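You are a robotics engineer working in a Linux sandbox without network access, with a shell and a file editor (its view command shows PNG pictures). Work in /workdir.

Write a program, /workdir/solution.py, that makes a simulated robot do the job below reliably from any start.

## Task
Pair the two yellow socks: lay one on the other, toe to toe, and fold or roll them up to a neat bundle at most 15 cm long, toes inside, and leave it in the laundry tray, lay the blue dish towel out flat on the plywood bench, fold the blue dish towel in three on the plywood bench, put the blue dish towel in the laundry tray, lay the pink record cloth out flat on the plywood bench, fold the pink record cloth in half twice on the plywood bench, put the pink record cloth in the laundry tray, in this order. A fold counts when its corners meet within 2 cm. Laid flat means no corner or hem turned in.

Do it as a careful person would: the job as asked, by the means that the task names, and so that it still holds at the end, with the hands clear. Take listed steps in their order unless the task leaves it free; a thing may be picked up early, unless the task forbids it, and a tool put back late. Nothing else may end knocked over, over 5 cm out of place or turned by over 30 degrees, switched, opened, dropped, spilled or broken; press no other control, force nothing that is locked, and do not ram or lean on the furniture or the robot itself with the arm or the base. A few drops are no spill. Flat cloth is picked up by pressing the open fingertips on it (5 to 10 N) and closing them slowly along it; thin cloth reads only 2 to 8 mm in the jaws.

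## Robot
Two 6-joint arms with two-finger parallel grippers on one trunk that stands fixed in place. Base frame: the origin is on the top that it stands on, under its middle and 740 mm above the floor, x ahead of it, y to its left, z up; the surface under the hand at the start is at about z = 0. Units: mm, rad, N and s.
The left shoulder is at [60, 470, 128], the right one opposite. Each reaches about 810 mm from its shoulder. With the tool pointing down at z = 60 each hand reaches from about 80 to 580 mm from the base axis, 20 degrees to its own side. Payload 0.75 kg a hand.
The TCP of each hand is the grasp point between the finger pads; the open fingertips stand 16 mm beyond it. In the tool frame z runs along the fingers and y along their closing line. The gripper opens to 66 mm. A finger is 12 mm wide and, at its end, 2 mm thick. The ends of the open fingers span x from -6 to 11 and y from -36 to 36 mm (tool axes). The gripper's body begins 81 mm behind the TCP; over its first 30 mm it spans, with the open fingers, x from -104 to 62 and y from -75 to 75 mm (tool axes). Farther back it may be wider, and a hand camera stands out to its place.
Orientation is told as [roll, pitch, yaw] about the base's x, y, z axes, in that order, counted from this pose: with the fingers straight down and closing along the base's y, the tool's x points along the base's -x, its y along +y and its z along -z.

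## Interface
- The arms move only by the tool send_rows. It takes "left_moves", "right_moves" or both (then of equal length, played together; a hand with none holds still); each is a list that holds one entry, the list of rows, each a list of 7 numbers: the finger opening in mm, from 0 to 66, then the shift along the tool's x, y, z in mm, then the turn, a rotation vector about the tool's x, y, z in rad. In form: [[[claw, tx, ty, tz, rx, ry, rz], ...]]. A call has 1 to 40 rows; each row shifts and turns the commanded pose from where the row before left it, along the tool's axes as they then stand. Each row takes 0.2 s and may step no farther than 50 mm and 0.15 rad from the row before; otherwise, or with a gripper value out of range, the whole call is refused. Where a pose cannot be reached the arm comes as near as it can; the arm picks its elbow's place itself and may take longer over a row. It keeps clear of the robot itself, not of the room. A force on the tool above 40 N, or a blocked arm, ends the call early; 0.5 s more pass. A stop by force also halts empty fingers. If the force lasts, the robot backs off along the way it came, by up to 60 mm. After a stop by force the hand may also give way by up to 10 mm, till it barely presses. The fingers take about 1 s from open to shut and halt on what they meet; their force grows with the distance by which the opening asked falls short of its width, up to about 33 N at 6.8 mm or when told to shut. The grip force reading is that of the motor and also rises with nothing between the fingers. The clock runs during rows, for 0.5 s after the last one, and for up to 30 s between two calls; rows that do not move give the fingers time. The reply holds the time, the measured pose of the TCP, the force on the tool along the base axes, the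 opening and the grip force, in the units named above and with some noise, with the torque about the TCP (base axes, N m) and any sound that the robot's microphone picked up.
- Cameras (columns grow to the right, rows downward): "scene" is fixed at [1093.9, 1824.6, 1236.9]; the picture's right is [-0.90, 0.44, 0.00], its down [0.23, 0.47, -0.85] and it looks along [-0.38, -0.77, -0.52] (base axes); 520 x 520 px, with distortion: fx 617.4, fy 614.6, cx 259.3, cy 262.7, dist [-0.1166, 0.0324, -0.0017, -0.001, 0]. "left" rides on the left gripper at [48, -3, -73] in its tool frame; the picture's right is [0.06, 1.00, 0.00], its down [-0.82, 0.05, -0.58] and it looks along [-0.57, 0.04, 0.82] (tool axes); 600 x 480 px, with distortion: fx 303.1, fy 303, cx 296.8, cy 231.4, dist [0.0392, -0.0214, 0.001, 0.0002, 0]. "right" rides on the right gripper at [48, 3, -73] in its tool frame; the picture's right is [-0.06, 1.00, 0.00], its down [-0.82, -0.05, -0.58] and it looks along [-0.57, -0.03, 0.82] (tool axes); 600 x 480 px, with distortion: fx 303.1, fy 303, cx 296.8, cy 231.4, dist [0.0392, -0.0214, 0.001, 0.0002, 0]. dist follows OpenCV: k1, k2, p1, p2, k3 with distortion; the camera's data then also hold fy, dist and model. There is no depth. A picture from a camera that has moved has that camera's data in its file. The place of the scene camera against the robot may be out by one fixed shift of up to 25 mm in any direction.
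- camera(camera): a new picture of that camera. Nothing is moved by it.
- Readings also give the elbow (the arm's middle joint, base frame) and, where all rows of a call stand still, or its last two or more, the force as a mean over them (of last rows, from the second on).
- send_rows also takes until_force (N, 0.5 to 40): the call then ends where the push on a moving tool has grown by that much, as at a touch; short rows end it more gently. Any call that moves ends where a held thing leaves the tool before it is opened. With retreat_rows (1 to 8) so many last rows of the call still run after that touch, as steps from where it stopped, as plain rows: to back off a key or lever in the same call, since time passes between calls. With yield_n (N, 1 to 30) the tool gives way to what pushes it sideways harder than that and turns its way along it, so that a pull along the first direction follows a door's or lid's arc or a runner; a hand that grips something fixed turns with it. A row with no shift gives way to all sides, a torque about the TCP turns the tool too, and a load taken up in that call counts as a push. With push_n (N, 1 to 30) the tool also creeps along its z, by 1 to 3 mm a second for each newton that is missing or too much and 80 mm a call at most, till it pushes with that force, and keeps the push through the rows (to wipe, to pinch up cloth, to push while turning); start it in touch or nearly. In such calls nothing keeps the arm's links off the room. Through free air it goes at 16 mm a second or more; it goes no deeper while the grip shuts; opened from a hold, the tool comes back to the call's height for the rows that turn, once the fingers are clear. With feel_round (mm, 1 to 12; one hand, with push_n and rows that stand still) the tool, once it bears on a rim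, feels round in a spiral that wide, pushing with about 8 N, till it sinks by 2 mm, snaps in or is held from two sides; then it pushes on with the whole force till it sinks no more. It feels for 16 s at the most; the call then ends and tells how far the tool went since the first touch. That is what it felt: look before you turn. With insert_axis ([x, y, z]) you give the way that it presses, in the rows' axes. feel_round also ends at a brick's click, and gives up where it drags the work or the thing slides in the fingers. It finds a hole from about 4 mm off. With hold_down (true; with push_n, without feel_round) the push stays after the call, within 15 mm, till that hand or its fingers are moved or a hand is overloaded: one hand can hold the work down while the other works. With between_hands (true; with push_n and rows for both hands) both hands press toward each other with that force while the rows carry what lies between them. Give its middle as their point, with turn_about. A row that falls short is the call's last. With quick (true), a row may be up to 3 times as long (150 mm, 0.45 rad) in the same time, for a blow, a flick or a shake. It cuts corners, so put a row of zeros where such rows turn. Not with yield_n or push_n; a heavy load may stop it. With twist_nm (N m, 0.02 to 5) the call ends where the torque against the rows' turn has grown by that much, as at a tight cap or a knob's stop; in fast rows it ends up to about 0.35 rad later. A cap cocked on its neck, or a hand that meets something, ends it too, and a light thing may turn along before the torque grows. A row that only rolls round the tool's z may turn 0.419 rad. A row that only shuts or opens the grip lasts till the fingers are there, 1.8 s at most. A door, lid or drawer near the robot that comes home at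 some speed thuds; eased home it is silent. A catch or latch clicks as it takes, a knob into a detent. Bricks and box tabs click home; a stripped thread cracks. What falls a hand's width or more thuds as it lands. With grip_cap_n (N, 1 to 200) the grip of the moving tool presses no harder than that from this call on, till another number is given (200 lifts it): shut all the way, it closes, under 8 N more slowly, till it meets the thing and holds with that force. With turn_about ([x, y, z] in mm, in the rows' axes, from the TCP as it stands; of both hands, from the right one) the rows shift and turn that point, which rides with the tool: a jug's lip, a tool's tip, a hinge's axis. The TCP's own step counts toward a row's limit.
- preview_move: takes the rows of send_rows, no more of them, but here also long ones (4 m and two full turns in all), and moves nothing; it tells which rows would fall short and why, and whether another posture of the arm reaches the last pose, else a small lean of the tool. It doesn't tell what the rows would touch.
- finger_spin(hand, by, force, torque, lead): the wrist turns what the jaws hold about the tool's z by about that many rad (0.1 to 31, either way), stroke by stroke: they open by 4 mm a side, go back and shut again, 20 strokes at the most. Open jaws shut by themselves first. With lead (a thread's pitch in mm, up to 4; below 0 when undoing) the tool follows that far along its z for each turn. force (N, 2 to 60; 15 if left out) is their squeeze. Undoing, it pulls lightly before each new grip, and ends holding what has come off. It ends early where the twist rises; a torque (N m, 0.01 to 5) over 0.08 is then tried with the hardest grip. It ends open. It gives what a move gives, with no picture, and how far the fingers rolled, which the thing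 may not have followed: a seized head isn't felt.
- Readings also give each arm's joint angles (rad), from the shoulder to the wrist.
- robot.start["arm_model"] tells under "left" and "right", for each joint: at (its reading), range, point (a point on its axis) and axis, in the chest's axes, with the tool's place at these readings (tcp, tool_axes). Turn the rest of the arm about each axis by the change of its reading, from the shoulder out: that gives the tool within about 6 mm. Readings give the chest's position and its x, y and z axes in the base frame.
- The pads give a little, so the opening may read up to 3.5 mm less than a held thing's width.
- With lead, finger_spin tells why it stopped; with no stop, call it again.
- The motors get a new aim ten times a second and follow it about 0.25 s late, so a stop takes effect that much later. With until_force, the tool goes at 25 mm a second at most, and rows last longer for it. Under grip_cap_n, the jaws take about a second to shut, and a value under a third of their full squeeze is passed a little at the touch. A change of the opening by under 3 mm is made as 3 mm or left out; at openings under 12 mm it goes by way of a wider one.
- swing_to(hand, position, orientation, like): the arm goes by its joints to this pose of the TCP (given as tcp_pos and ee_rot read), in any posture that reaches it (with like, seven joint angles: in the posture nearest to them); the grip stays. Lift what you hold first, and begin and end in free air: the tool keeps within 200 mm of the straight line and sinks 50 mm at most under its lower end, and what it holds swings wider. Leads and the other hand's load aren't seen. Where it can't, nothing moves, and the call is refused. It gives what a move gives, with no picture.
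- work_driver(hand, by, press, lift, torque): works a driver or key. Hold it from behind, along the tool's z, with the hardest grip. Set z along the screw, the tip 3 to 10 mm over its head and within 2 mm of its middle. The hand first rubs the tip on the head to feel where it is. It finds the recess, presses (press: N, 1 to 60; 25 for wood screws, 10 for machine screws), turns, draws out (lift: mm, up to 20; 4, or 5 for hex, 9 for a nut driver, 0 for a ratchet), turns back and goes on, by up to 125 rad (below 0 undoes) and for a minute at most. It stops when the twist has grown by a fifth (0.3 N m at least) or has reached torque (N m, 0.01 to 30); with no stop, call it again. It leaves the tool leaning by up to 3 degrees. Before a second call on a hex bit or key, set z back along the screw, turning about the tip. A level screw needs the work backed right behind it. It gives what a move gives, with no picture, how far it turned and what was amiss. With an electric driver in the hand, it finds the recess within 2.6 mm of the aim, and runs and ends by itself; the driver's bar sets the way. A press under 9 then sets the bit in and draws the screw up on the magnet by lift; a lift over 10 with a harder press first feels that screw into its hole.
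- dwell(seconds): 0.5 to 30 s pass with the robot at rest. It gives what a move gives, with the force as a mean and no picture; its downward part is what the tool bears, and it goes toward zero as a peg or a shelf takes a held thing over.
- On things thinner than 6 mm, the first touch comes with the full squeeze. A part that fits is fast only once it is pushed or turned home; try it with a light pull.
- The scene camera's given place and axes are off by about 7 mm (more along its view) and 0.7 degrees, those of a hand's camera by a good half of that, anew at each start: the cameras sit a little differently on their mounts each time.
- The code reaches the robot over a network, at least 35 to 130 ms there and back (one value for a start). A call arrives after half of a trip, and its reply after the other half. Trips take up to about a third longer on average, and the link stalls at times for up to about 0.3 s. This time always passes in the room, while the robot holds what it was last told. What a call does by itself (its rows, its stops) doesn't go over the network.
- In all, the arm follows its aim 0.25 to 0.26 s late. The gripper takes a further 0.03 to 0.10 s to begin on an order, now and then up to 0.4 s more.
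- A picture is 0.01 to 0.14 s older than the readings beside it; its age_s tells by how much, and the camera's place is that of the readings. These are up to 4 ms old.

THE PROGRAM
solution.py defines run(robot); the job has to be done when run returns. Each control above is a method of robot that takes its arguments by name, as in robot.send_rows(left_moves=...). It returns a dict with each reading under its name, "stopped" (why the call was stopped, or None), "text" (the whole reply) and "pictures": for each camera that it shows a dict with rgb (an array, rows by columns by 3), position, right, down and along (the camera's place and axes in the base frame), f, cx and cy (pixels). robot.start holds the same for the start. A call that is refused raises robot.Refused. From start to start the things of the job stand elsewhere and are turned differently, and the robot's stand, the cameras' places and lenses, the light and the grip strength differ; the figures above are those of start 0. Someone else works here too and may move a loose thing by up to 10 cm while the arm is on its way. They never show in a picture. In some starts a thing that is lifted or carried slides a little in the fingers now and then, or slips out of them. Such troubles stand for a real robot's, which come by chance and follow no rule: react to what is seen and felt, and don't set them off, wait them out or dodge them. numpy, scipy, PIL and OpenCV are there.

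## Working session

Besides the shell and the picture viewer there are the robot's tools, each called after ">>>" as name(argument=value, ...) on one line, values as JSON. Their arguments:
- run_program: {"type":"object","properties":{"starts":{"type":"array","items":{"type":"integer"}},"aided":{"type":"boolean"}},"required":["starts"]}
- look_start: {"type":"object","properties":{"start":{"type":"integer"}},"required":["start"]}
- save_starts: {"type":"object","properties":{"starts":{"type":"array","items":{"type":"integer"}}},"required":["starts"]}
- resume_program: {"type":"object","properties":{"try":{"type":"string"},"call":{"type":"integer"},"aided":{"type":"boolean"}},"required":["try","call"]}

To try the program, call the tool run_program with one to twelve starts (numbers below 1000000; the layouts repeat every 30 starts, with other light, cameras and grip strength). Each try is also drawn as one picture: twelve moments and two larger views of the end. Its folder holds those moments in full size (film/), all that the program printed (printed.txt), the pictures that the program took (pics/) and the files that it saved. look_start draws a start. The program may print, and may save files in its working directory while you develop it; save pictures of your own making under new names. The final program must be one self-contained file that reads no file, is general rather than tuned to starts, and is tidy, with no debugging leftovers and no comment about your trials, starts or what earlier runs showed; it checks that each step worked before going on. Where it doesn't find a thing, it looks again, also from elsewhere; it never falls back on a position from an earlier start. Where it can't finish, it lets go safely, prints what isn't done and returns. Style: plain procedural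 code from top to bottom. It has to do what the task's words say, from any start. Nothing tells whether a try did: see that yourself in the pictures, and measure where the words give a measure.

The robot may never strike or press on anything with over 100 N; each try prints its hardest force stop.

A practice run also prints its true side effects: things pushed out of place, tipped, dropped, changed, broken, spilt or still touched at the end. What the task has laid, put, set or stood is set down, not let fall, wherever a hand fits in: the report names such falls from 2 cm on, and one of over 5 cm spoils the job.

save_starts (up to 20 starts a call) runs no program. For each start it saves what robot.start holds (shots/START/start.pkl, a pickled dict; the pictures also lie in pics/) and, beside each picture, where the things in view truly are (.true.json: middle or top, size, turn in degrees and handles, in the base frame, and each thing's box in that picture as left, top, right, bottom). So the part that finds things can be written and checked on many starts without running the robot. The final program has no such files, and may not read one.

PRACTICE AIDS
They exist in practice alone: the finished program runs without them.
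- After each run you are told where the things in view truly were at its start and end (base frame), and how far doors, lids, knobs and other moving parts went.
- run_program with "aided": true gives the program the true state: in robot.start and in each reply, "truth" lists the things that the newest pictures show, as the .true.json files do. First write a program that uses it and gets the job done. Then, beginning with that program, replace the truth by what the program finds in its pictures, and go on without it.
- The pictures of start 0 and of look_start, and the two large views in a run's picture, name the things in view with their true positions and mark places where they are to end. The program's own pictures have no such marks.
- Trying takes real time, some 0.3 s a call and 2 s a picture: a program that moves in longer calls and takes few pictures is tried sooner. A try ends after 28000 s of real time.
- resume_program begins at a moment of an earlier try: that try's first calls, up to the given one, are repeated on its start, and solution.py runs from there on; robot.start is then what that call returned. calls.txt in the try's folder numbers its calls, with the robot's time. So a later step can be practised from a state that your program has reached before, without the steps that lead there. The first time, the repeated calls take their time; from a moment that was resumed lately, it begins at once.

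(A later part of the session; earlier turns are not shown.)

```bash
cd /workdir/runs; for s in 57 46 52 55 48; do echo "== $s"; grep -n "^RES fold\|^RES size\|^RES probe\|^RES down\|^RES pinch" 023_start$s/log.txt | awk -F'RES ' '{print $2}' | awk '/^fold/{f=1} f' | sed 's/array//g; s/size None//; s/\.0//g; s/ \+/ /g' | awk '/^size/{n++} {print} n==3 && s!=1 {if ("'$s'"!="48") exit}' | cut -c1-330 | grep -v "^pinch 58" | head -32; done | head -120
```

```text
== 57
fold [-1. 0.] [[444, 202], [478, -58], [185, 150], [228, -109]] here {'left': ([-2., 0.]), 'right': ([0., 0.])} there {'left': ([-2., 0.]), 'right': ([0., 0.])} view 33 t 295.6 [[233, -107, 7], [440, -42, 37], [406, 192, 22], [189, 150, 1]] open 0.91 top 37 
down {'left': ([ 1., -1., 6.]), 'right': ([2., 1., 7.])}
probe before l (52,7,17) (58,16,1) r (52,-5,4) (62,-14,6)
probe ramp0.35 l (55,7,14) (58,16,1) r (56,-7,5) (64,-15,6)
probe ramp0 l (52,12,11) (53,18,1) r (59,-11,5) (65,-14,6)
size [131.54 2743] fill 0.99 sides [[128, 130], [267, 274]] off [[0, 4], [5, 8], [0, -6], [-2, 0]] view 36 t 318.1 [[225, -108, 6], [230, -104, 5], [192, 148, 11], [190, 154, 1]] open 0.52 top 15 
pinch 66 7 {'left': 'err=[-1. 3.] z=5 F=14.8 -> 6.7/9.2 off=[4. 4.] lean=[ 0. -03] roll=000'}
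fold [ 0. -1.] [[192, 154], [320, 176], [225, -112], [352, -96]] here {'left': ([0., 2.])} there {'left': ([4., 4.])} view 38 t 328.7 [[223, -102, 6], [229, -98, 5], [203, 125, 48], [209, 145, 17]] open 0.46 top 49 
down {'left': ([ 2., -0., 4.])}
probe before l (67,57,5) (55,59,23)
probe ramp0 l (61,58,5) (52,61,20)
probe ramp0 l (59,60,5) (49,63,20)
size [136.52 136.88] fill 0.98 sides [[133, 132], [135, 136]] off [[-1, 2], [5, 4], [11, 5], [7, 14]] view 41 t 349 [[219, -94, 4], [225, -92, 4], [231, -91, 5], [227, -82, 20]] open 0.27 top 31 
pinch 66 7 {'left': 'err=[1. 1.] z=6 F=8.1 -> 2.9/5 off=[8. 1.] lean=[ 0. -03] roll=000'}
down {'left': ([-2., -2., 7.])}
size [132.99 1427] fill 0.94 sides [[143, 136], [134, 119]] off [[-1, 3], [11, 5], [11, 16], [10, 30]] view 47 t 374.2 [[463, 315, 7], [475, 317, 9], [475, 328, 8], [474, 342, 22]] open 0.25 top 37 
== 46
fold [1. 0.] [[178, -64], [169, 184], [436, -72], [429, 192]] here {'left': ([2., 2.]), 'right': ([ 0., -4.])} there {'left': ([2., 0.]), 'right': ([-2., -2.])} view 32 t 300.3 [[435, -69, 1], [212, -64, 24], [201, 189, 37], [426, 195, 2]] open 0.87 top 39 
down {'left': ([-1., -1., 3.]), 'right': ([-2., 2., 1.])}
probe before l (52,-19,6) (60,-18,2) r (34,-10,17) (67,11,1)
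probe ramp0 l (54,-14,1) (52,-21,1) r (44,-6,21) (65,12,1)
probe ramp0 l (50,-15,1) (47,-21,1) r (43,-5,21) (64,13,1)
size [133.47 261.12] fill 0.99 sides [[129, 132], [258, 259]] off [[2, -2], [-18, 16], [-1, 0], [-4, 6]] view 34 t 322.2 [[436, -71, 1], [416, -53, 21], [420, 190, 1], [417, 196, 1]] open 0.52 top 21 
pinch 66 7 {'left': 'err=[-1. 1.] z=5 F=12 -> 3.2/21.8 off=[-3. 4.] lean=[ 0. -03] roll=000'}
fold [ 0. -1.] [[289, 184], [421, 190], [305, -73], [434, -69]] here {'left': ([2., 2.])} there {'left': ([ 4., -8.])} view 36 t 332.6 [[436, -70, 1], [417, -52, 22], [405, 174, 44], [399, 182, 10]] open 0.45 top 48 
down {'left': ([2., 4., 5.])}
probe before l (50,-46,21) (70,-64,1)
probe ramp0 l (57,-61,8) (60,-64,21)
probe ramp0 l (55,-61,9) (60,-62,21)
size [132.34 136.25] fill 0.96 sides [[135, 133], [128, 129]] off [[-2, 0], [-9, 13], [-8, 8], [5, 25]] view 38 t 351.4 [[440, -68, 1], [433, -55, 9], [434, -60, 21], [447, -43, 8]] open 0.27 top 25 
pinch 66 7 {'left': 'err=[ 1. -0.] z=5 F=9.3 -> 2.8/21.7 off=[-1. 2.] lean=[ 0. -03] roll=000'}
down {'left': ([-1., 0., 9.])}
size [138.95 143.96] fill 0.94 sides [[138, 132], [129, 146]] off [[-8, 12], [-12, 35], [-9, 32], [4, 43]] view 44 t 376.1 [[608, 265, 5], [604, 288, 20], [607, 285, 22], [620, 296, 17]] open 0.28 top 35 
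== 52
fold [1. 0.] [[158, -68], [150, 190], [411, -68], [417, 197]] here {'left': ([2., 0.]), 'right': ([-2., 0.])} there {'left': ([0., 0.]), 'right': ([ 2., -2.])} view 43 t 393.5 [[415, 196, 6], [195, 187, 28], [197, -68, 22], [417, -68, 4]] open 0.89 top 43 
down {'left': ([-0., 0., 5.]), 'right': ([-1., 2., 2.])}
probe before l (46,-10,21) (60,-14,6) r (52,10,20) (65,15,3)
probe ramp0.15 l (55,-11,18) (57,-15,5) r (52,14,17) (61,17,3)
probe ramp0 l (54,-11,15) (54,-15,4) r (49,15,16) (57,17,3)
size [1335 271.94] fill 0.96 sides [[127, 132], [259, 272]] off [[-1, -3], [-1, -7], [0, 5], [8, 3]] view 46 t 417.1 [[410, 196, 4], [410, 192, 15], [401, -69, 16], [409, -71, 3]] open 0.51 top 16 
pinch 66 7 {'left': 'err=[-0. 1.] z=5 F=12.6 -> 3.5/24.7 off=[2. 3.] lean=[-0. -03] roll=000'}
fold [ 0. -1.] [[279, 195], [411, 199], [275, -64], [401, -74]] here {'left': ([-2., 0.])} there {'left': ([4., 0.])} view 48 t 427.5 [[403, 169, 17], [398, 152, 57], [402, -73, 16], [410, -75, 3]] open 0.44 top 57 
down {'left': ([ 0., -1., 5.])}
probe before l (79,-62,13)
probe ramp0.15 l (77,-62,14)
probe ramp0 l (77,-61,14)
size [140.56 140.59] fill 0.97 sides [[142, 132], [137, 139]] off [[1, 24], [7, 18], [-10, 4], [-4, 4]] view 51 t 449.9 [[414, -52, 20], [420, -58, 2], [403, -72, 14], [409, -72, 3]] open 0.28 top 21 
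pinch 66 7 {'left': 'err=[ 0. -0.] z=5 F=12.1 -> 8.8/25.4 off=[3. 2.] lean=[-0. -03] roll=000'}
down {'left': ([1., 0., 6.])}
size [140.12 143.3 ] fill 0.93 sides [[145, 130], [134, 135]] off [[10, 32], [6, 17], [-10, 9], [-1, -2]] view 57 t 476.9 [[561, 301, 22], [557, 286, 6], [541, 278, 22], [550, 267, 10]] open 0.28 top 27 
== 55
fold [-1. 0.] [[446, 192], [446, -68], [181, 197], [196, -68]] here {'left': ([ 0., -4.]), 'right': ([4., 0.])} there {'left': ([-2., -2.]), 'right': ([0., 0.])} view 34 t 292.7 [[414, -67, 31], [191, -63, 1], [188, 195, 9], [409, 184, 34]] open 0.89 top 34 
down {'left': ([0., 1., 7.]), 'right': ([1., 1., 4.])}
probe before l (38,11,2) (60,15,9) r (38,-14,2) (67,-10,1)
probe ramp0.15 l (39,9,2) (60,15,9) r (40,-15,2) (69,-10,1)
probe ramp0 l (39,9,3) (61,15,9) r (38,-16,2) (67,-11,1)
size [145.24 274.65] fill 0.95 sides [[141, 138], [267, 273]] off [[24, 1], [-5, 6], [2, -3], [24, -9]] view 37 t 314.3 [[219, -68, 2], [190, -63, 1], [179, 194, 9], [201, 188, 3]] open 0.53 top 26 
pinch 66 7 {'left': 'err=[-0. 3.] z=5 F=17.8 -> 4.4/7.2 off=[3. 6.] lean=[ 0. -03] roll=000'}
fold [ 0. -1.] [[177, 197], [315, 203], [195, -69], [336, -70]] here {'left': ([ 4., -2.])} there {'left': ([ 8., -6.])} view 39 t 324.4 [[221, -64, 1], [191, -58, 1], [200, 188, 31], [222, 175, 38]] open 0.49 top 43 
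down {'left': ([ 1., -1., 5.])}
probe before l (62,38,4) (61,52,1)
probe ramp0.35 l (62,41,4) (61,53,1)
probe ramp0 l (59,42,4) (58,54,1)
size [136.92 151.73] fill 0.97 sides [[153, 142], [132, 137]] off [[31, 2], [-1, 9], [18, 3], [43, 2]] view 42 t 345.1 [[219, -62, 1], [187, -55, 1], [206, -61, 3], [231, -62, 4]] open 0.29 top 21 
pinch 66 7 {'left': 'err=[2. 2.] z=6 F=10 -> 3/7.7 off=[4. 6.] lean=[ 0. -03] roll=000'}
down {'left': ([-0., 0., 6.])}
size [131.91 155.1 ] fill 0.97 sides [[151, 151], [132, 127]] off [[32, 1], [1, 4], [2, 33], [48, 12]] view 48 t 369.9 [[460, 311, 5], [429, 314, 5], [430, 343, 6], [476, 322, 11]] open 0.28 top 34 
== 48
fold [-1. 0.] [[606, 123], [581, -136], [192, 139], [172, -123]] here {'left': ([-4., 2.]), 'right': ([-6., -4.])} there {'left': ([4., 0.]), 'right': ([ 0., -2.])} view 31 t 198.8 [[175, -123, 1], [195, 137, 11], [563, 114, 32], [540, -145, 35]] open 0.9 top 38 
down {'left': ([2., 3., 8.]), 'right': ([ 3., 1., 15.])}
probe before l (50,19,13) r (50,-14,8)
probe ramp0 l (49,20,13) r (53,-12,8)
probe ramp0 l (50,21,12) r (52,-12,8)
size [275.44 276.58] fill 0.96 sides [[271, 273], [266, 269]] off [[4, -3], [1, -2], [-127, 2], [-126, 5]] view 34 t 221 [[176, -125, 1], [199, 142, 12], [343, 139, 12], [317, -126, 8]] open 0.66 top 16 
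pinch 52 7 {'left': 'err=[-0. -1.] z=3 F=13.2 -> 2.3/24.8 off=[-1. 2.] lean=[-0. -0.18] roll=000', 'right': 'err=[2. 0.] z=5 F=12.8 -> 2.8/3.1 off=[ 2. -7.] lean=[01 0.18] roll=000'}
fold [1. 0.] [[172, -122], [198, 144], [443, -131], [470, 137]] here {'left': ([4., 2.]), 'right': ([ 0., -2.])} there {'left': ([0., 2.]), 'right': ([-2., -4.])} view 36 t 232.6 [[210, -123, 35], [234, 140, 25], [343, 138, 12], [315, -127, 8]] open 0.58 top 41 
down {'left': ([2., 1., 2.]), 'right': ([ 1., -1., 6.])}
probe before l (53,-2,24) r (40,23,25)
probe ramp0.35 l (56,-2,18) r (49,29,21)
probe ramp0 l (52,-1,15) r (46,30,15)
size [137.27 273.68] fill 0.98 sides [[135, 135], [267, 270]] off [[-7, -11], [-15, -6], [6, -3], [7, 0]] view 38 t 253.2 [[424, -148, 15], [457, 124, 15], [343, 139, 11], [304, -122, 5]] open 0.35 top 21 
pinch 66 7 {'left': 'err=[-1. 3.] z=5 F=7.2 -> 6/18.6 off=[1. 3.] lean=[-0. -03] roll=000'}
down {'left': ([ 1., -1., 12.])}
size [138.52 286.83] fill 0.98 sides [[136, 134], [280, 286]] off [[-10, 5], [-4, -13], [18, 1], [1, 10]] view 44 t 278.6 [[497, 276, 22], [455, 540, 24], [346, 527, 5], [374, 260, 10]] open 0.34 top 28 
down {'right': ([-0., 1., 5.])}
pinch 52 7 {'left': 'err=[1. 2.] z=5 F=8.2 -> 2.1/20.2 off=[1. 5.] lean=[ 0.28 -0.34] roll=000', 'right': 'err=[ 2. -4.] z=8 F=11.8 -> 1.8/23 off=[-1. -6.] lean=[-0.28 0.34] roll=000'}
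down {'left': ([ 1., -1., 5.]), 'right': ([0., 1., 7.])}
probe before l (27,20,28) r (7,-20,3)
probe ramp0.35 l (68,27,1) r (61,-22,9)
probe before r (45,-6,9)
probe ramp0.15 r (52,-5,6)
pinch 52 7 {'left': 'err=[ 3. -0.] z=3 F=13.7 -> 1.6/15.6 off=[4. 1.] lean=[ 01 -0.18] roll=000', 'right': 'err=[-3. 1.] z=6 F=8.5 -> 2.1/13.7 off=[ 3. -3.] lean=[-0. 0.18] roll=000'}
fold [1. 0.] [[153, -58], [164, 193], [417, -53], [421, 201]] here {'left': ([0., 2.]), 'right': ([ 0., -2.])} there {'left': ([-2., 2.]), 'right': ([ 0., -2.])} view 61 t 366.3 [[397, 206, 4], [406, -55, 1], [194, -59, 28], [201, 172, 30]] open 0.85 top 46 
down {'left': ([ 1., -0., 4.]), 'right': ([-1., 1., 5.])}
probe before l (55,5,16) (47,-18,3) r (43,17,1) (58,24,2)
probe ramp0 l (57,8,18) (39,-19,2) r (34,19,1) (52,25,1)
probe ramp0 l (60,5,17) (35,-19,2) r (47,26,1) (29,20,1)
size [141.55 261.71] fill 0.95 sides [[133, 137], [255, 258]] off [[-35, 1], [-24, -6], [-6, -12], [-10, -22]] view 63 t 387.2 [[392, 205, 2], [387, -59, 1], [405, -65, 1], [417, 182, 17]] open 0.54 top 17 
pinch 66 7 {'left': 'err=[-2. -2.] z=5 F=13.2 -> 3.7/26 off=[1. 3.] lean=[-0. -03] roll=000'}
fold [ 0. -1.] [[290, 204], [427, 204], [278, -51], [411, -53]] here {'left': ([0., 0.])} there {'left': ([ 2., -6.])} view 65 t 398 [[381, 170, 23], [388, -67, 1], [406, -73, 1], [414, 169, 31]] open 0.49 top 42 
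```

```bash
cd /workdir/runs; for s in 39 30 33 42; do echo "== $s"; grep "^RES paired\|^RES foot\|^RES bundle\|^RES in tray\|^RES pinch 6[46]\|^RES lost" 023_start$s/log.txt | sed 's/array//g; s/size None//g; s/ \+/ /g' | cut -c1-300 | head -19; done; for r in 018 019 020 021; do grep -h "^\[" $r*/log.txt | grep real | sed -n '1p;$p' | cut -c1-50; done; cat ../dev/mos.py
```

```text
== 39
RES paired 30772.0 28908.0 0 view 24 t 108.9 [[420, -209, 6], [295, -50, 1], [380, 154, 2], [437, 125, 3]] open 1.0 top 12.0 [[416, -202, 15], [285, -56, 11], [383, 134, 9], [427, 109, 11]] open 0.96 top 22.0 
RES pinch 64 7 {'right': 'err=[-1. -2.] z=2 F=10.5 -> 4.7/24.1 off=[-2. -2.] lean=[-0.03 0.06] roll=0.000'}
RES foot folded [ 97.03 219.11] view 27 t 125.6 [[381, 40, 29], [300, -76, 2], [370, 133, 2], [431, 107, 4]] open 0.6 top 34.0 [[387, 78, 23], [288, -77, 10], [374, 113, 8], [420, 90, 11]] open 0.52 top 29.0 
RES bundle [ 96.09 223.73] view 30 t 129.3 [[381, 40, 29], [300, -76, 2], [370, 133, 2], [431, 107, 4]] open 0.6 top 34.0 [[387, 78, 23], [288, -77, 10], [374, 113, 8], [420, 90, 11]] open 0.52 top 29.0 
RES pinch 64 7 {'left': 'err=[2. 1.] z=7 F=7.9 -> 4.0/23.7 off=[-0. 4.] lean=[-0.02 -0.07] roll=0.000'}
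RES bundle [ 97.59 111.57] view 33 t 151.0 [[364, -15, 19], [297, -69, 1], [310, -65, 38], [358, -85, 39]] open 0.32 top 44.0 [[340, -35, 23], [283, -70, 8], [311, -62, 25], [368, -80, 25]] open 0.3 top 38.0 
RES pinch 66.0 7 {'left': 'err=[2. 1.] z=15 F=10.6 -> 5.0/14.6 off=[0. 2.] lean=[0.14 0.06] roll=0.000'}
RES in tray [111.45 126.5 ] -18 view 39 t 177.6 [[544, 508, 24], [489, 513, 50], [481, 605, 11], [546, 619, 14]] open 0.39 top 60.0 [[523, 525, 30], [471, 520, 40], [488, 596, 18], [551, 603, 21]] open 0.35 top 55.0 
RES pinch 66.0 7 {'left': 'err=[-1. 0.] z=4 F=12.0 -> 4.0/23.5 off=[3. 2.] lean=[ 0. -0.03] roll=0.000'}
== 30
RES paired 25868.0 27444.0 756 view 23 t 126.2 [[459, -213, 12], [340, -69, 2], [408, 132, 5], [462, 99, 4]] open 0.88 top 18.0 [[419, -210, 18], [368, -58, 9], [443, 90, 27], [439, 131, 7]] open 0.61 top 31.0 
RES paired 28692.0 23528.0 68 view 35 t 200.9 [[462, -221, 4], [339, -65, 1], [396, 135, 5], [457, 107, 6]] open 0.88 top 14.0 [[455, -205, 13], [318, -66, 6], [426, 85, 18], [415, 111, 7]] open 0.83 top 25.0 
RES pinch 64 7 {'right': 'err=[-3. -1.] z=1 F=12.9 -> 4.1/22.1 off=[-1. -0.] lean=[-0.04 0.06] roll=0.000'}
RES foot folded [ 96.48 210.14] view 38 t 218.2 [[410, 52, 34], [346, -83, 1], [397, 118, 5], [458, 93, 6]] open 0.52 top 39.0 [[413, 77, 24], [323, -83, 7], [427, 68, 15], [417, 94, 7]] open 0.48 top 29.0 
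RES pinch 64 7 {'left': 'err=[-0. 2.] z=3 F=8.2 -> 6.5/7.7 off=[-0. 4.] lean=[-0.01 -0.07] roll=0.000'}
RES bundle [ 97.35 119.11] view 41 t 240.0 [[407, -56, 14], [345, -81, 1], [398, -43, 48], [433, -45, 44]] open 0.29 top 59.0 [[376, -83, 25], [321, -80, 5], [398, -65, 27], [389, -79, 36]] open 0.29 top 43.0 
RES pinch 66.0 7 {'left': 'err=[ 1. -3.] z=16 F=15.5 -> 7.4/16.6 off=[-2. 2.] lean=[0.26 0.12] roll=0.000'}
RES in tray [125.28 320.56] 26 view 51 t 275.3 [[597, 252, 16], [511, 368, 5], [578, 573, 6], [617, 539, 15]] open 0.82 top 40.0 [[570, 549, 31], [490, 381, 10], [588, 540, 26], [588, 567, 17]] open 0.49 top 37.0 
== 33
RES paired 31272.0 28028.0 1484 view 36 t 177.2 [[340, 209, 9], [476, 66, 5], [376, -132, 2], [321, -97, 10]] open 1.0 top 17.0 [[352, -112, 12], [417, 65, 5], [378, 214, 14], [416, 191, 10]] open 0.69 top 31.0 
RES paired 31196.0 24924.0 584 view 64 t 345.4 [[428, 206, 7], [312, 43, 7], [410, -133, 2], [435, -111, 7]] open 0.91 top 14.0 [[418, 196, 12], [292, 42, 1], [419, -57, 16], [429, -100, 14]] open 0.82 top 27.0 
RES pinch 64 7 {'left': 'err=[-0. 1.] z=3 F=10.4 -> 4.8/21.4 off=[-5. 5.] lean=[-0.04 -0.06] roll=0.000'}
RES foot folded [114.62 217.31] view 67 t 360.7 [[395, -51, 29], [312, 42, 1], [410, -133, 2], [435, -111, 7]] open 0.54 top 39.0 [[400, -68, 30], [289, 39, 1], [417, -58, 13], [429, -101, 13]] open 0.53 top 34.0 
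RES pinch 64 7 {'right': 'err=[-1. 4.] z=8 F=7.2 -> 5.8/20.6 off=[-3. -2.] lean=[-0.02 0.07] roll=0.000'}
RES bundle [109.87 117.67] view 70 t 382.7 [[377, 2, 15], [311, 37, 1], [341, 76, 20], [391, 75, 5]] open 0.35 top 43.0 [[367, 24, 18], [288, 35, 1], [384, 32, 17], [365, 64, 17]] open 0.35 top 44.0 
RES pinch 66.0 7 {'left': 'err=[1. 2.] z=5 F=16.5 -> 5.2/4.3 off=[-4. 8.] lean=[0.1 0.02] roll=0.000'}
RES in tray [115.79 161.27] 253 view 77 t 413.0 [[446, 110, 24], [342, 109, 4], [477, 99, 2], [451, 94, 2]] open 0.55 top 41.0 [[580, 429, 10], [575, 555, 20], [554, 364, 13], [516, 368, 7]] open 0.51 top 40.0 
== 42
RES paired 33112.0 28556.0 0 view 27 t 113.6 [[409, -194, 9], [287, -43, 1], [389, 152, 2], [441, 119, 6]] open 1.0 top 17.0 [[382, -202, 17], [265, -44, 8], [389, 131, 9], [426, 103, 12]] open 0.94 top 26.0 
RES pinch 64 7 {'right': 'err=[-2. 0.] z=4 F=11.2 -> 4.0/21.5 off=[-3. -4.] lean=[-0.04 0.06] roll=0.000'}
RES foot folded [113.16 226.81] view 31 t 131.6 [[387, 61, 20], [277, -47, 1], [379, 148, 2], [433, 113, 8]] open 0.64 top 30.0 [[373, 90, 20], [253, -44, 3], [380, 127, 8], [417, 98, 12]] open 0.54 top 28.0 
RES pinch 64 7 {'left': 'err=[1. 2.] z=1 F=14.7 -> 5.0/22.2 off=[-1. 5.] lean=[-0.04 -0.06] roll=0.000'}
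RES bundle [106.61 117.52] view 35 t 155.9 [[347, -51, 23], [273, -46, 1], [250, -44, 33], [300, -76, 41]] open 0.35 top 45.0 [[291, -42, 20], [250, -42, 2], [258, -48, 24], [309, -77, 15]] open 0.3 top 31.0 
RES pinch 66.0 7 {'left': 'err=[2. 1.] z=8 F=8.2 -> 7.3/22.1 off=[0. 4.] lean=[ 0.09 -0.05] roll=0.000'}
RES in tray [105.23 294.52] -10 view 42 t 185.9 [[578, 271, 18], [562, 436, 5], [537, 552, 41], [515, 494, 28]] open 0.79 top 46.0 [[544, 523, 20], [544, 555, 6], [536, 552, 25], [523, 497, 6]] open 0.3 top 41.0 
RES paired 27636.0 25524.0 0 view 96 t 512.9 [[434, -194, 12], [316, -44, 11], [402, 141, 6], [445, 121, 2]] open 0.92 top 18.0 [[430, -208, 17], [390, -42, 5], [406, 141, 9], [447, 105, 29]] open 0.65 top 31.0 
RES pinch 64 7 {'right': 'err=[-0. -0.] z=5 F=11.3 -> 4.0/21.7 off=[-2. -5.] lean=[-0.03 0.06] roll=0.000'}
RES foot folded [100.26 225.01] view 99 t 529.9 [[410, 44, 25], [308, -45, 7], [399, 134, 7], [442, 113, 2]] open 0.57 top 39.0 [[411, 77, 28], [382, -48, 5], [404, 134, 10], [446, 97, 26]] open 0.4 top 34.0 
RES pinch 64 7 {'left': 'err=[-0. -2.] z=3 F=10.2 -> 6.3/12.6 off=[-2. 3.] lean=[-0.02 -0.07] roll=0.000'}
[1] rows=5 t=168.4 real=708  | l [370. 279. 335.] 
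[62] rows=5 t=222.9 real=975  stops so far: 1, the
[1] rows=5 t=258.4 real=986  | l [373. 275. 333.] 
[97] rows=5 t=345.6 real=1365  stops so far: 3, th
[1] rows=5 t=168.4 real=7  | l [369. 280. 335.] [-
[66] rows=3 t=238.3 real=341  | l [222.  94.  61.]
[1] rows=5 t=168.4 real=7  | l [370. 279. 335.] [-
[70] rows=9 t=249.1 real=398  | l [448. 383. 358.]
"""mos.py RUN_DIR name lo hi [scale] [step]: top-view mosaics of the saved looks with the true corners"""
import sys,glob; sys.path.insert(0,'/workdir/dev')
from off import *
G=parts('a_arm','b_cam','d_see'); free(G)
def one(f,name,k,box):
    d=load(G,f); m=mosaic(G,d['pics']); m=np.clip(255*(m/255.)**0.75,0,255).astype(np.uint8)
    m=cv2.resize(m,None,fx=k,fy=k,interpolation=cv2.INTER_CUBIC)
    for n,v in d['truth'].items():
        if name in n:
            for t in v:
                for i,c in enumerate(t.get('own_corners',[])):
                    cv2.circle(m,tuple(px(G,c,k).tolist()),3,(255,0,0),1); cv2.putText(m,str(i),tuple((px(G,c,k)+[4,-3]).tolist()),0,0.4,(255,0,0),1)
    a,b=px(G,box[:2],k),px(G,box[2:],k); m=np.ascontiguousarray(m[a[1]:b[1],a[0]:b[0]])
    cv2.putText(m,f.split('/')[-2][4:]+' '+f.split('/')[-1][:4],(3,14),0,0.5,(0,255,0),1); return m
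if __name__=='__main__':
    name=sys.argv[1]; k=float(sys.argv[2]); box=[60,-330,700,330]; ims=[]
    for a in sys.argv[3:]:
        if a.startswith('box='): box=[float(v) for v in a[4:].split(',')]; continue
        run,sel=a.split(':'); fs=sorted(glob.glob(f'/workdir/runs/{run}/v*.pkl'))
        idx=[]
        for s in sel.split(','):
            if '-' in s[1:]: lo,hi=s.split('-'); idx+=list(range(int(lo),min(int(hi),len(fs))+1))
            else: idx.append(int(s) if int(s)>0 else len(fs)+1+int(s))
        ims+=[one(fs[i-1],name,k,box) for i in idx]
    tile(ims,min(len(ims),max(1,1900//ims[0].shape[1])))
```

```bash
cd /workdir/dev; python mos.py sock 1.5 box=200,-260,560,260 023_start39:20,24,27,33 023_start30:19,23,30,35,38,41 023_start33:32,36,60,64,67,70 023_start42:22,27,31,35; cp ../pics/v.png ../pics/v1.png; python mos.py o 1.5 box=250,180,720,660 023_start39:39,88 023_start30:51 023_start33:77 023_start42:42 023_start34:40 023_start38:69 023_start40:59 023_start48:44,72 023_start52:57 023_start55:48 023_start46:44 023_start57:47
```

```text
(no output)
```

View /workdir/pics/v1.png

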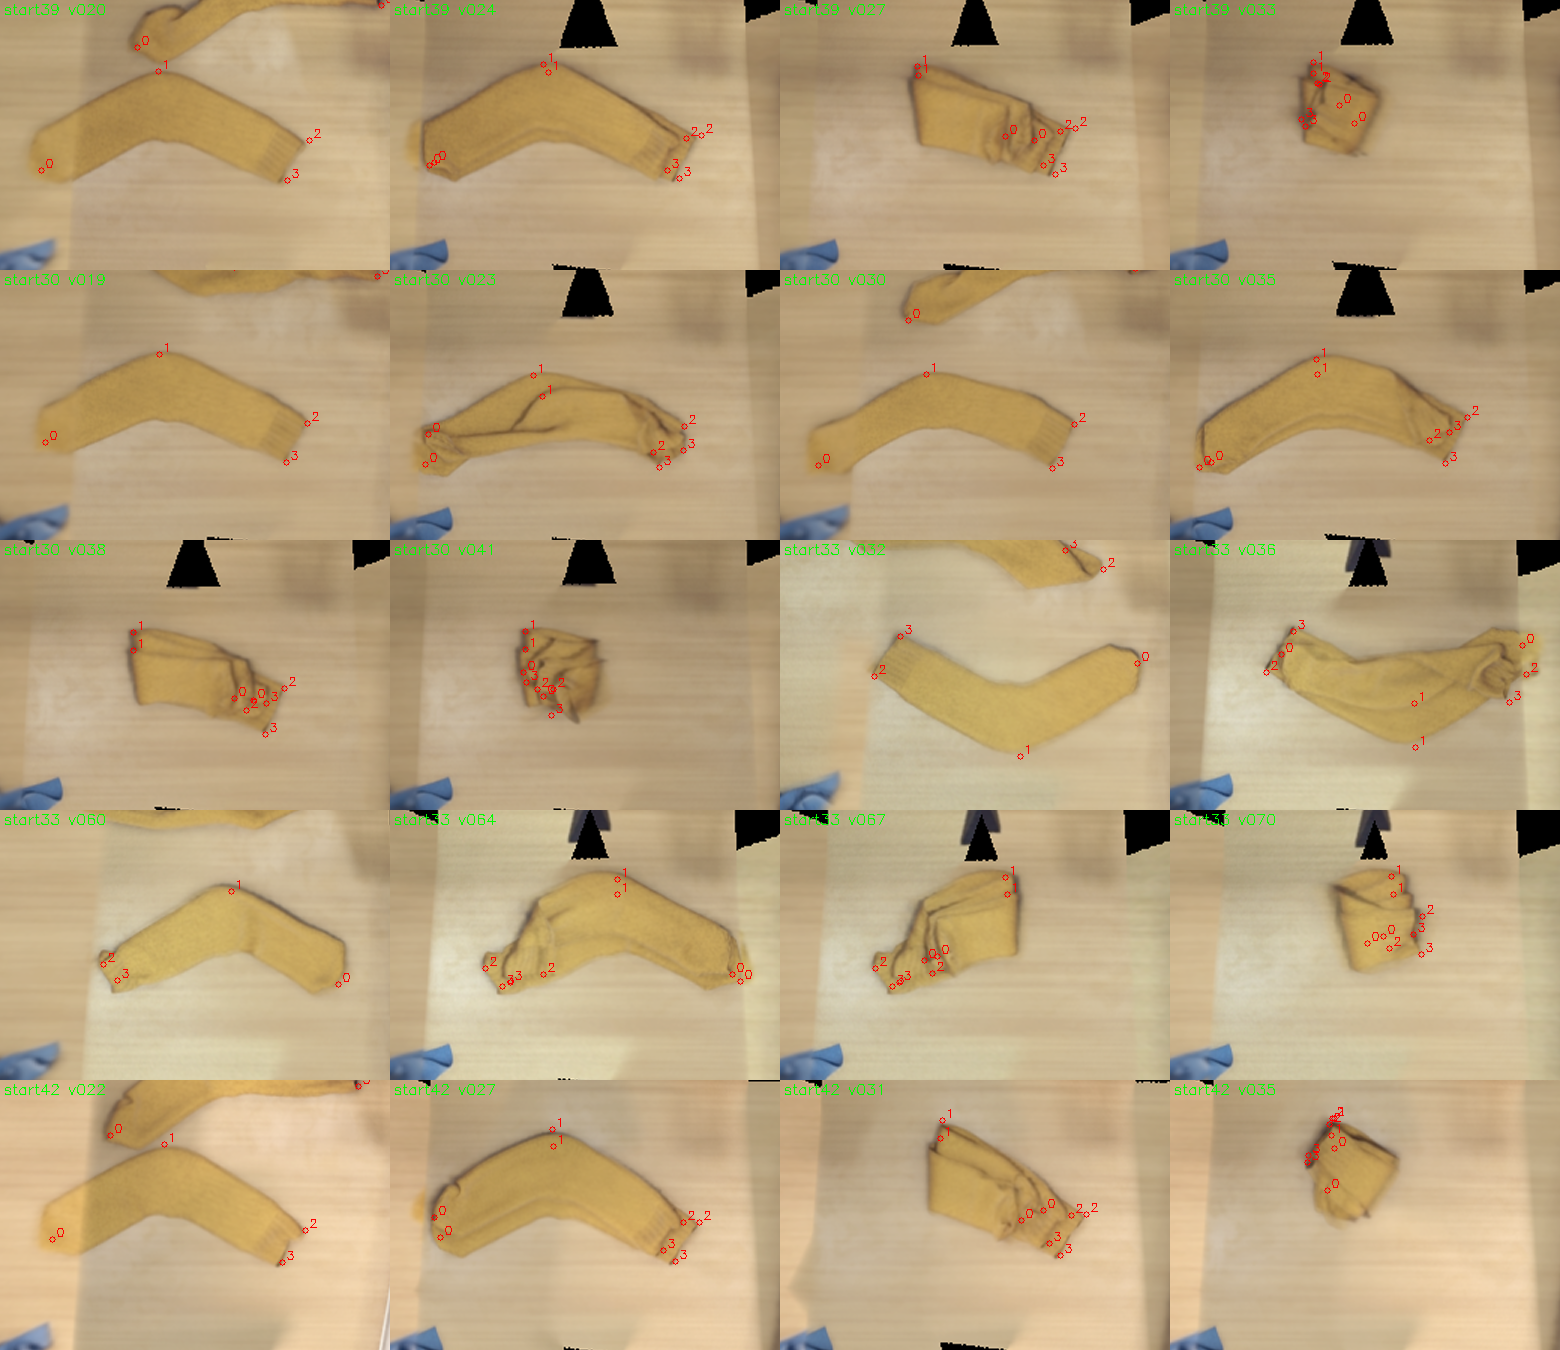

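View /workdir/pics/v.png

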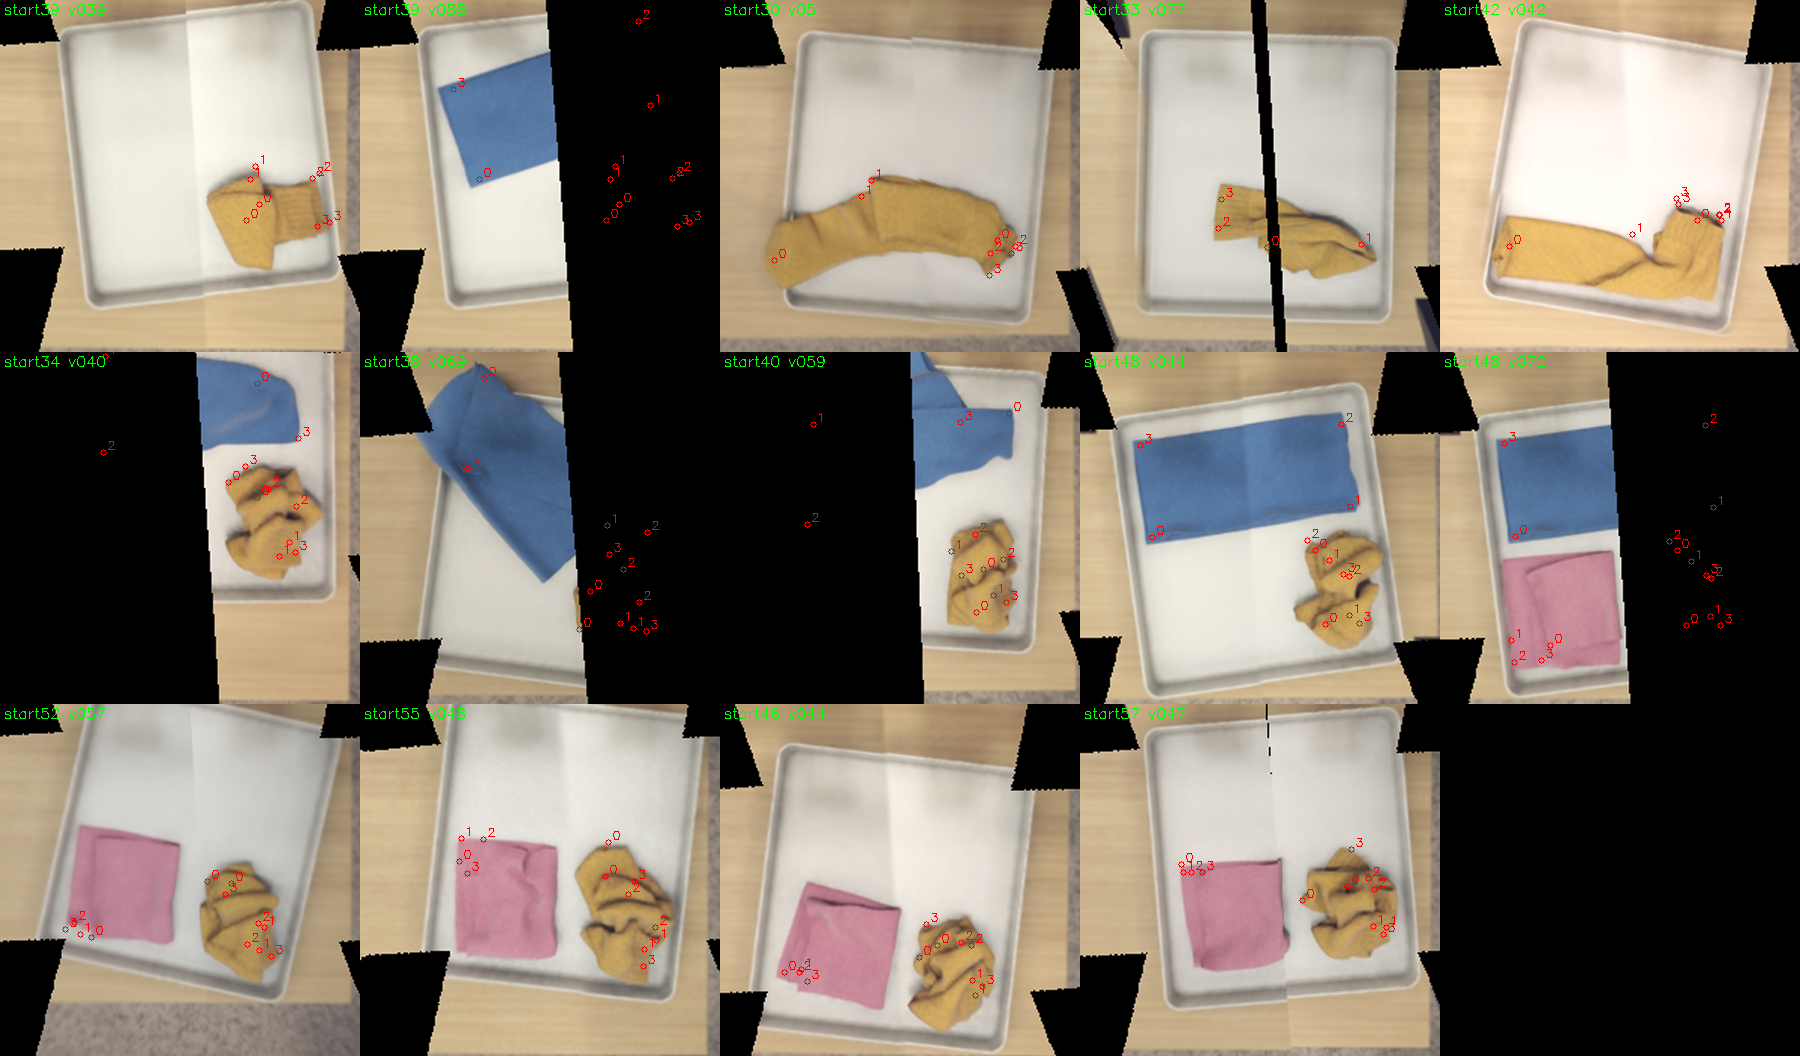

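```bash
cd /workdir/runs; grep -h "^RES stretch" 023_start*/log.txt | cut -c12-110; for s in 34 38 40 39 48; do echo == $s; grep -B1 -A3 "^RES pinch 66" 023_start$s/log.txt | grep -v "^--" | cut -c1-200 | tail -5; done; cd ../dev;  python mos.py pink 1.1 box=100,-250,560,300 023_start57:7,11,14,18,21,24,28 023_start52:6,9,13,17,20,24,28,31,35,38,41 023_start46:10,14,17,20,23
```

```text
 160 232 [-5.2, 6.3] [1.5, -1.9] ['2.5/21.7', '2.2/8.8'] stopped in row 2 (left hand): 
 329 377 [-9.0, 3.5] [4.2, 0.4] ['2.5/22.3', '2.2/22.1'] stopped in row 2 (right hand):
 446 480 [-6.2, 1.8] [-7.0, 3.1] ['2.5/24.8', '2.5/22.4'] None
 308 314 [-13.1, 6.1] [4.5, -0.1] ['2.5/30.4', '2.5/12.4'] stopped in row 1 (right hand):
 180 235 [-6.0, 6.1] [2.3, -2.0] ['2.5/20.9', '2.5/8.6'] stopped in row 1 (left hand): 
 209 229 [-7.2, 8.5] [2.7, -4.0] ['2.2/22.9', '2.2/20.3'] stopped in row 1 (left hand): 
 430 464 [-7.8, 2.6] [-7.6, 3.2] ['2.5/17.1', '2.5/33.5'] None
 425 459 [-7.5, 3.0] [-6.7, 3.0] ['2.2/15.7', '2.5/10.4'] None
 153 242 [-6.2, 5.9] [0.3, -1.5] ['1.9/9.2', '2.5/23.8'] stopped in row 2 (left hand): 
 406 442 [-7.1, 2.6] [-7.7, 3.2] ['2.7/13.4', '3.2/6.5'] None
 328 354 [-9.1, 3.2] [5.1, -1.1] ['2.7/7.3', '2.4/21.8'] stopped in row 1 (left hand): 
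 153 226 [-4.5, 6.6] [1.1, -3.3] ['2.0/22.5', '1.8/8.4'] stopped in row 2 (right hand):
 197 263 [-4.9, 9.1] [4.2, -6.7] ['0.5/0.0', '2.0/16.1'] stopped in row 2 (left hand): 
 180 226 [-4.3, 6.6] [2.0, -4.7] ['1.8/21.6', '2.0/17.4'] stopped in row 1 (right hand):
 321 354 [-9.7, 3.5] [3.8, -1.0] ['2.1/18.1', '3.2/6.9'] stopped in row 2 (right hand):
 161 208 [-5.3, 8.7] [1.5, -3.4] ['2.1/20.3', '1.8/22.4'] stopped in row 1 (left hand): 
 308 342 [-9.9, 4.4] [-9.1, 3.9] ['2.1/7.5', '2.1/25.1'] None
 189 209 [-4.5, 8.5] [1.1, -6.3] ['1.8/24.9', '2.1/7.5'] stopped in row 1 (left hand): 
 196 222 [-5.1, 10.3] [1.8, -6.9] ['2.1/16.4', '2.4/9.6'] stopped in row 1 (right hand):
 137 320 [-4.7, 7.8] [-3.6, 5.5] ['1.8/22.6', '1.8/6.7'] None
 189 235 [-4.6, 9.5] [0.7, -3.9] ['1.8/25.1', '2.1/25.0'] stopped in row 2 (left hand): 
 209 252 [-6.6, 7.6] [2.9, -3.6] ['2.4/16.1', '2.1/15.4'] stopped in row 1 (left hand): 
 199 317 [-4.3, 8.6] [-0.8, 1.6] ['0.0/22.4', '2.1/29.0'] stopped in row 2 (left hand): 
 195 253 [-4.1, 9.6] [1.3, -5.1] ['1.8/3.8', '3.0/7.7'] stopped in row 2 (left hand): 
 199 210 [-5.5, 10.7] [0.6, -5.5] ['2.3/12.3', '1.8/27.9'] stopped in row 1 (left hand): 
 321 373 [-9.4, 3.6] [3.2, 0.0] ['3.0/13.8', '2.5/27.3'] stopped in row 2 (right hand):
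 163 176 [-6.1, 8.5] [0.8, -4.4] ['2.0/23.4', '2.9/24.1'] stopped in row 1 (left hand): 
 159 174 [-5.2, 10.7] [2.0, -5.4] ['2.0/17.2', '2.3/12.0'] stopped in row 1 (left hand): 
 165 180 [-5.1, 9.0] [1.9, -5.3] ['1.7/23.3', '2.3/20.0'] stopped in row 1 (left hand): 
 165 179 [-4.8, 8.9] [1.5, -5.2] ['2.0/22.2', '2.3/28.0'] stopped in row 1 (left hand): 
 188 201 [-4.3, 9.5] [2.5, -5.9] ['1.7/6.9', '2.0/28.2'] stopped in row 1 (left hand): 
 138 200 [-5.4, 6.5] [0.7, -2.7] ['2.0/5.6', '2.0/18.8'] stopped in row 2 (right hand):
== 34
[234] rows=13 t=285.1 real=1258  | l [360. 103.  25.] [-0.03 -0.01 -0.01] lag[ 2.  3. -7.] Fz=-2.7 op=11.9/21.8
RES pinch 66.0 7 {'left': 'err=[-3.  3.] z=2 F=7.2 -> 11.9/21.8 off=[2. 3.] lean=[-0.   -0.03] roll=0.000'}
[235] rows=18 t=289.3 real=1283  | l [310. 534.  38.] [ 0.01  0.   -0.01] lag[-2. -4.  2.] Fz=0.5 op=11.9/21.4
[236] rows=2 t=290.3 real=1290  | l [313. 554.  17.] [ 0.    0.01 -0.01] lag[ 2. -2.  3.] Fz=2.8 op=11.9/22.2
RES down {'left': array([3., 1., 3.])}
== 38
[396] rows=13 t=474.4 real=1969  | l [402. 115.  22.] [-0.18 -0.02 -0.01] lag[  2.   4. -11.] Fz=-2.3 op=9.9/28.8
RES pinch 66.0 7 {'left': 'err=[0. 2.] z=4 F=11.9 -> 9.9/28.8 off=[2. 5.] lean=[-0.01 -0.03] roll=0.000'}
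[397] rows=17 t=478.4 real=1985  | l [424. 538.  34.] [-0.13 -0.01 -0.01] lag[-7. -2. -2.] Fz=0.2 op=9.9/29.0
[398] rows=2 t=479.3 real=1992  | l [432. 554.  17.] [-0.13 -0.01 -0.01] lag[-8. -3. -3.] Fz=0.7 op=9.9/28.7
RES down {'left': array([-1., -1.,  3.])}
== 40
[429] rows=14 t=510.4 real=2148  | l [367. 116.  34.] [-0.02 -0.01 -0.04] lag[-1.  3.  1.] Fz=-3.8 op=9.5/21.8
RES pinch 66.0 7 {'left': 'err=[-2.  1.] z=3 F=12.4 -> 9.5/21.8 off=[-2.  2.] lean=[-0.   -0.03] roll=0.000'}
[430] rows=17 t=514.6 real=2168  | l [376. 521.  39.] [-0.08  0.   -0.04] lag[ 2. -5.  3.] Fz=0.4 op=9.7/21.3
[431] rows=2 t=515.6 real=2171  | l [380. 541.  20.] [-0.09  0.01 -0.04] lag[ 6. -5.  6.] Fz=2.8 op=9.7/21.4
RES down {'left': array([ 5., -0.,  6.])}
== 39
[423] rows=13 t=494.7 real=2351  | l [368. 110.  26.] [ 0.09 -0.01 -0.01] lag[ 3.  2. -8.] Fz=-3.9 op=4.0/23.5
RES pinch 66.0 7 {'left': 'err=[-1.  0.] z=4 F=12.0 -> 4.0/23.5 off=[3. 2.] lean=[ 0.   -0.03] roll=0.000'}
[424] rows=17 t=498.8 real=2371  | l [367. 514.  40.] [ 0.13  0.01 -0.01] lag[ 5. -2.  3.] Fz=2.4 op=4.0/23.8
[425] rows=2 t=499.7 real=2376  | l [359. 529.  18.] [ 0.13  0.01 -0.01] lag[ 6. -3.  4.] Fz=5.8 op=4.0/24.0
RES down {'left': array([-0., -2.,  4.])}
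== 48
[355] rows=13 t=433.7 real=1960  | l [358.  27.  29.] [-0.07 -0.   -0.02] lag[ 4.  2. -4.] Fz=-0.9 op=3.2/6.9
RES pinch 66.0 7 {'left': 'err=[-0.  4.] z=3 F=12.8 -> 3.2/6.9 off=[4. 2.] lean=[-0.   -0.03] roll=0.000'}
[356] rows=19 t=438.1 real=1987  | l [585. 389.  24.] [ 0.13 -0.03 -0.  ] lag[ -0.   4. -12.] Fz=-0.6 op=3.2/7.3
[357] rows=1 t=438.9 real=1994  | l [584. 397.  20.] [ 0.13 -0.02 -0.01] lag[ 0. -1. -9.] Fz=1.7 op=3.7/8.0
RES down {'left': array([ 0., -4.,  6.])}
```

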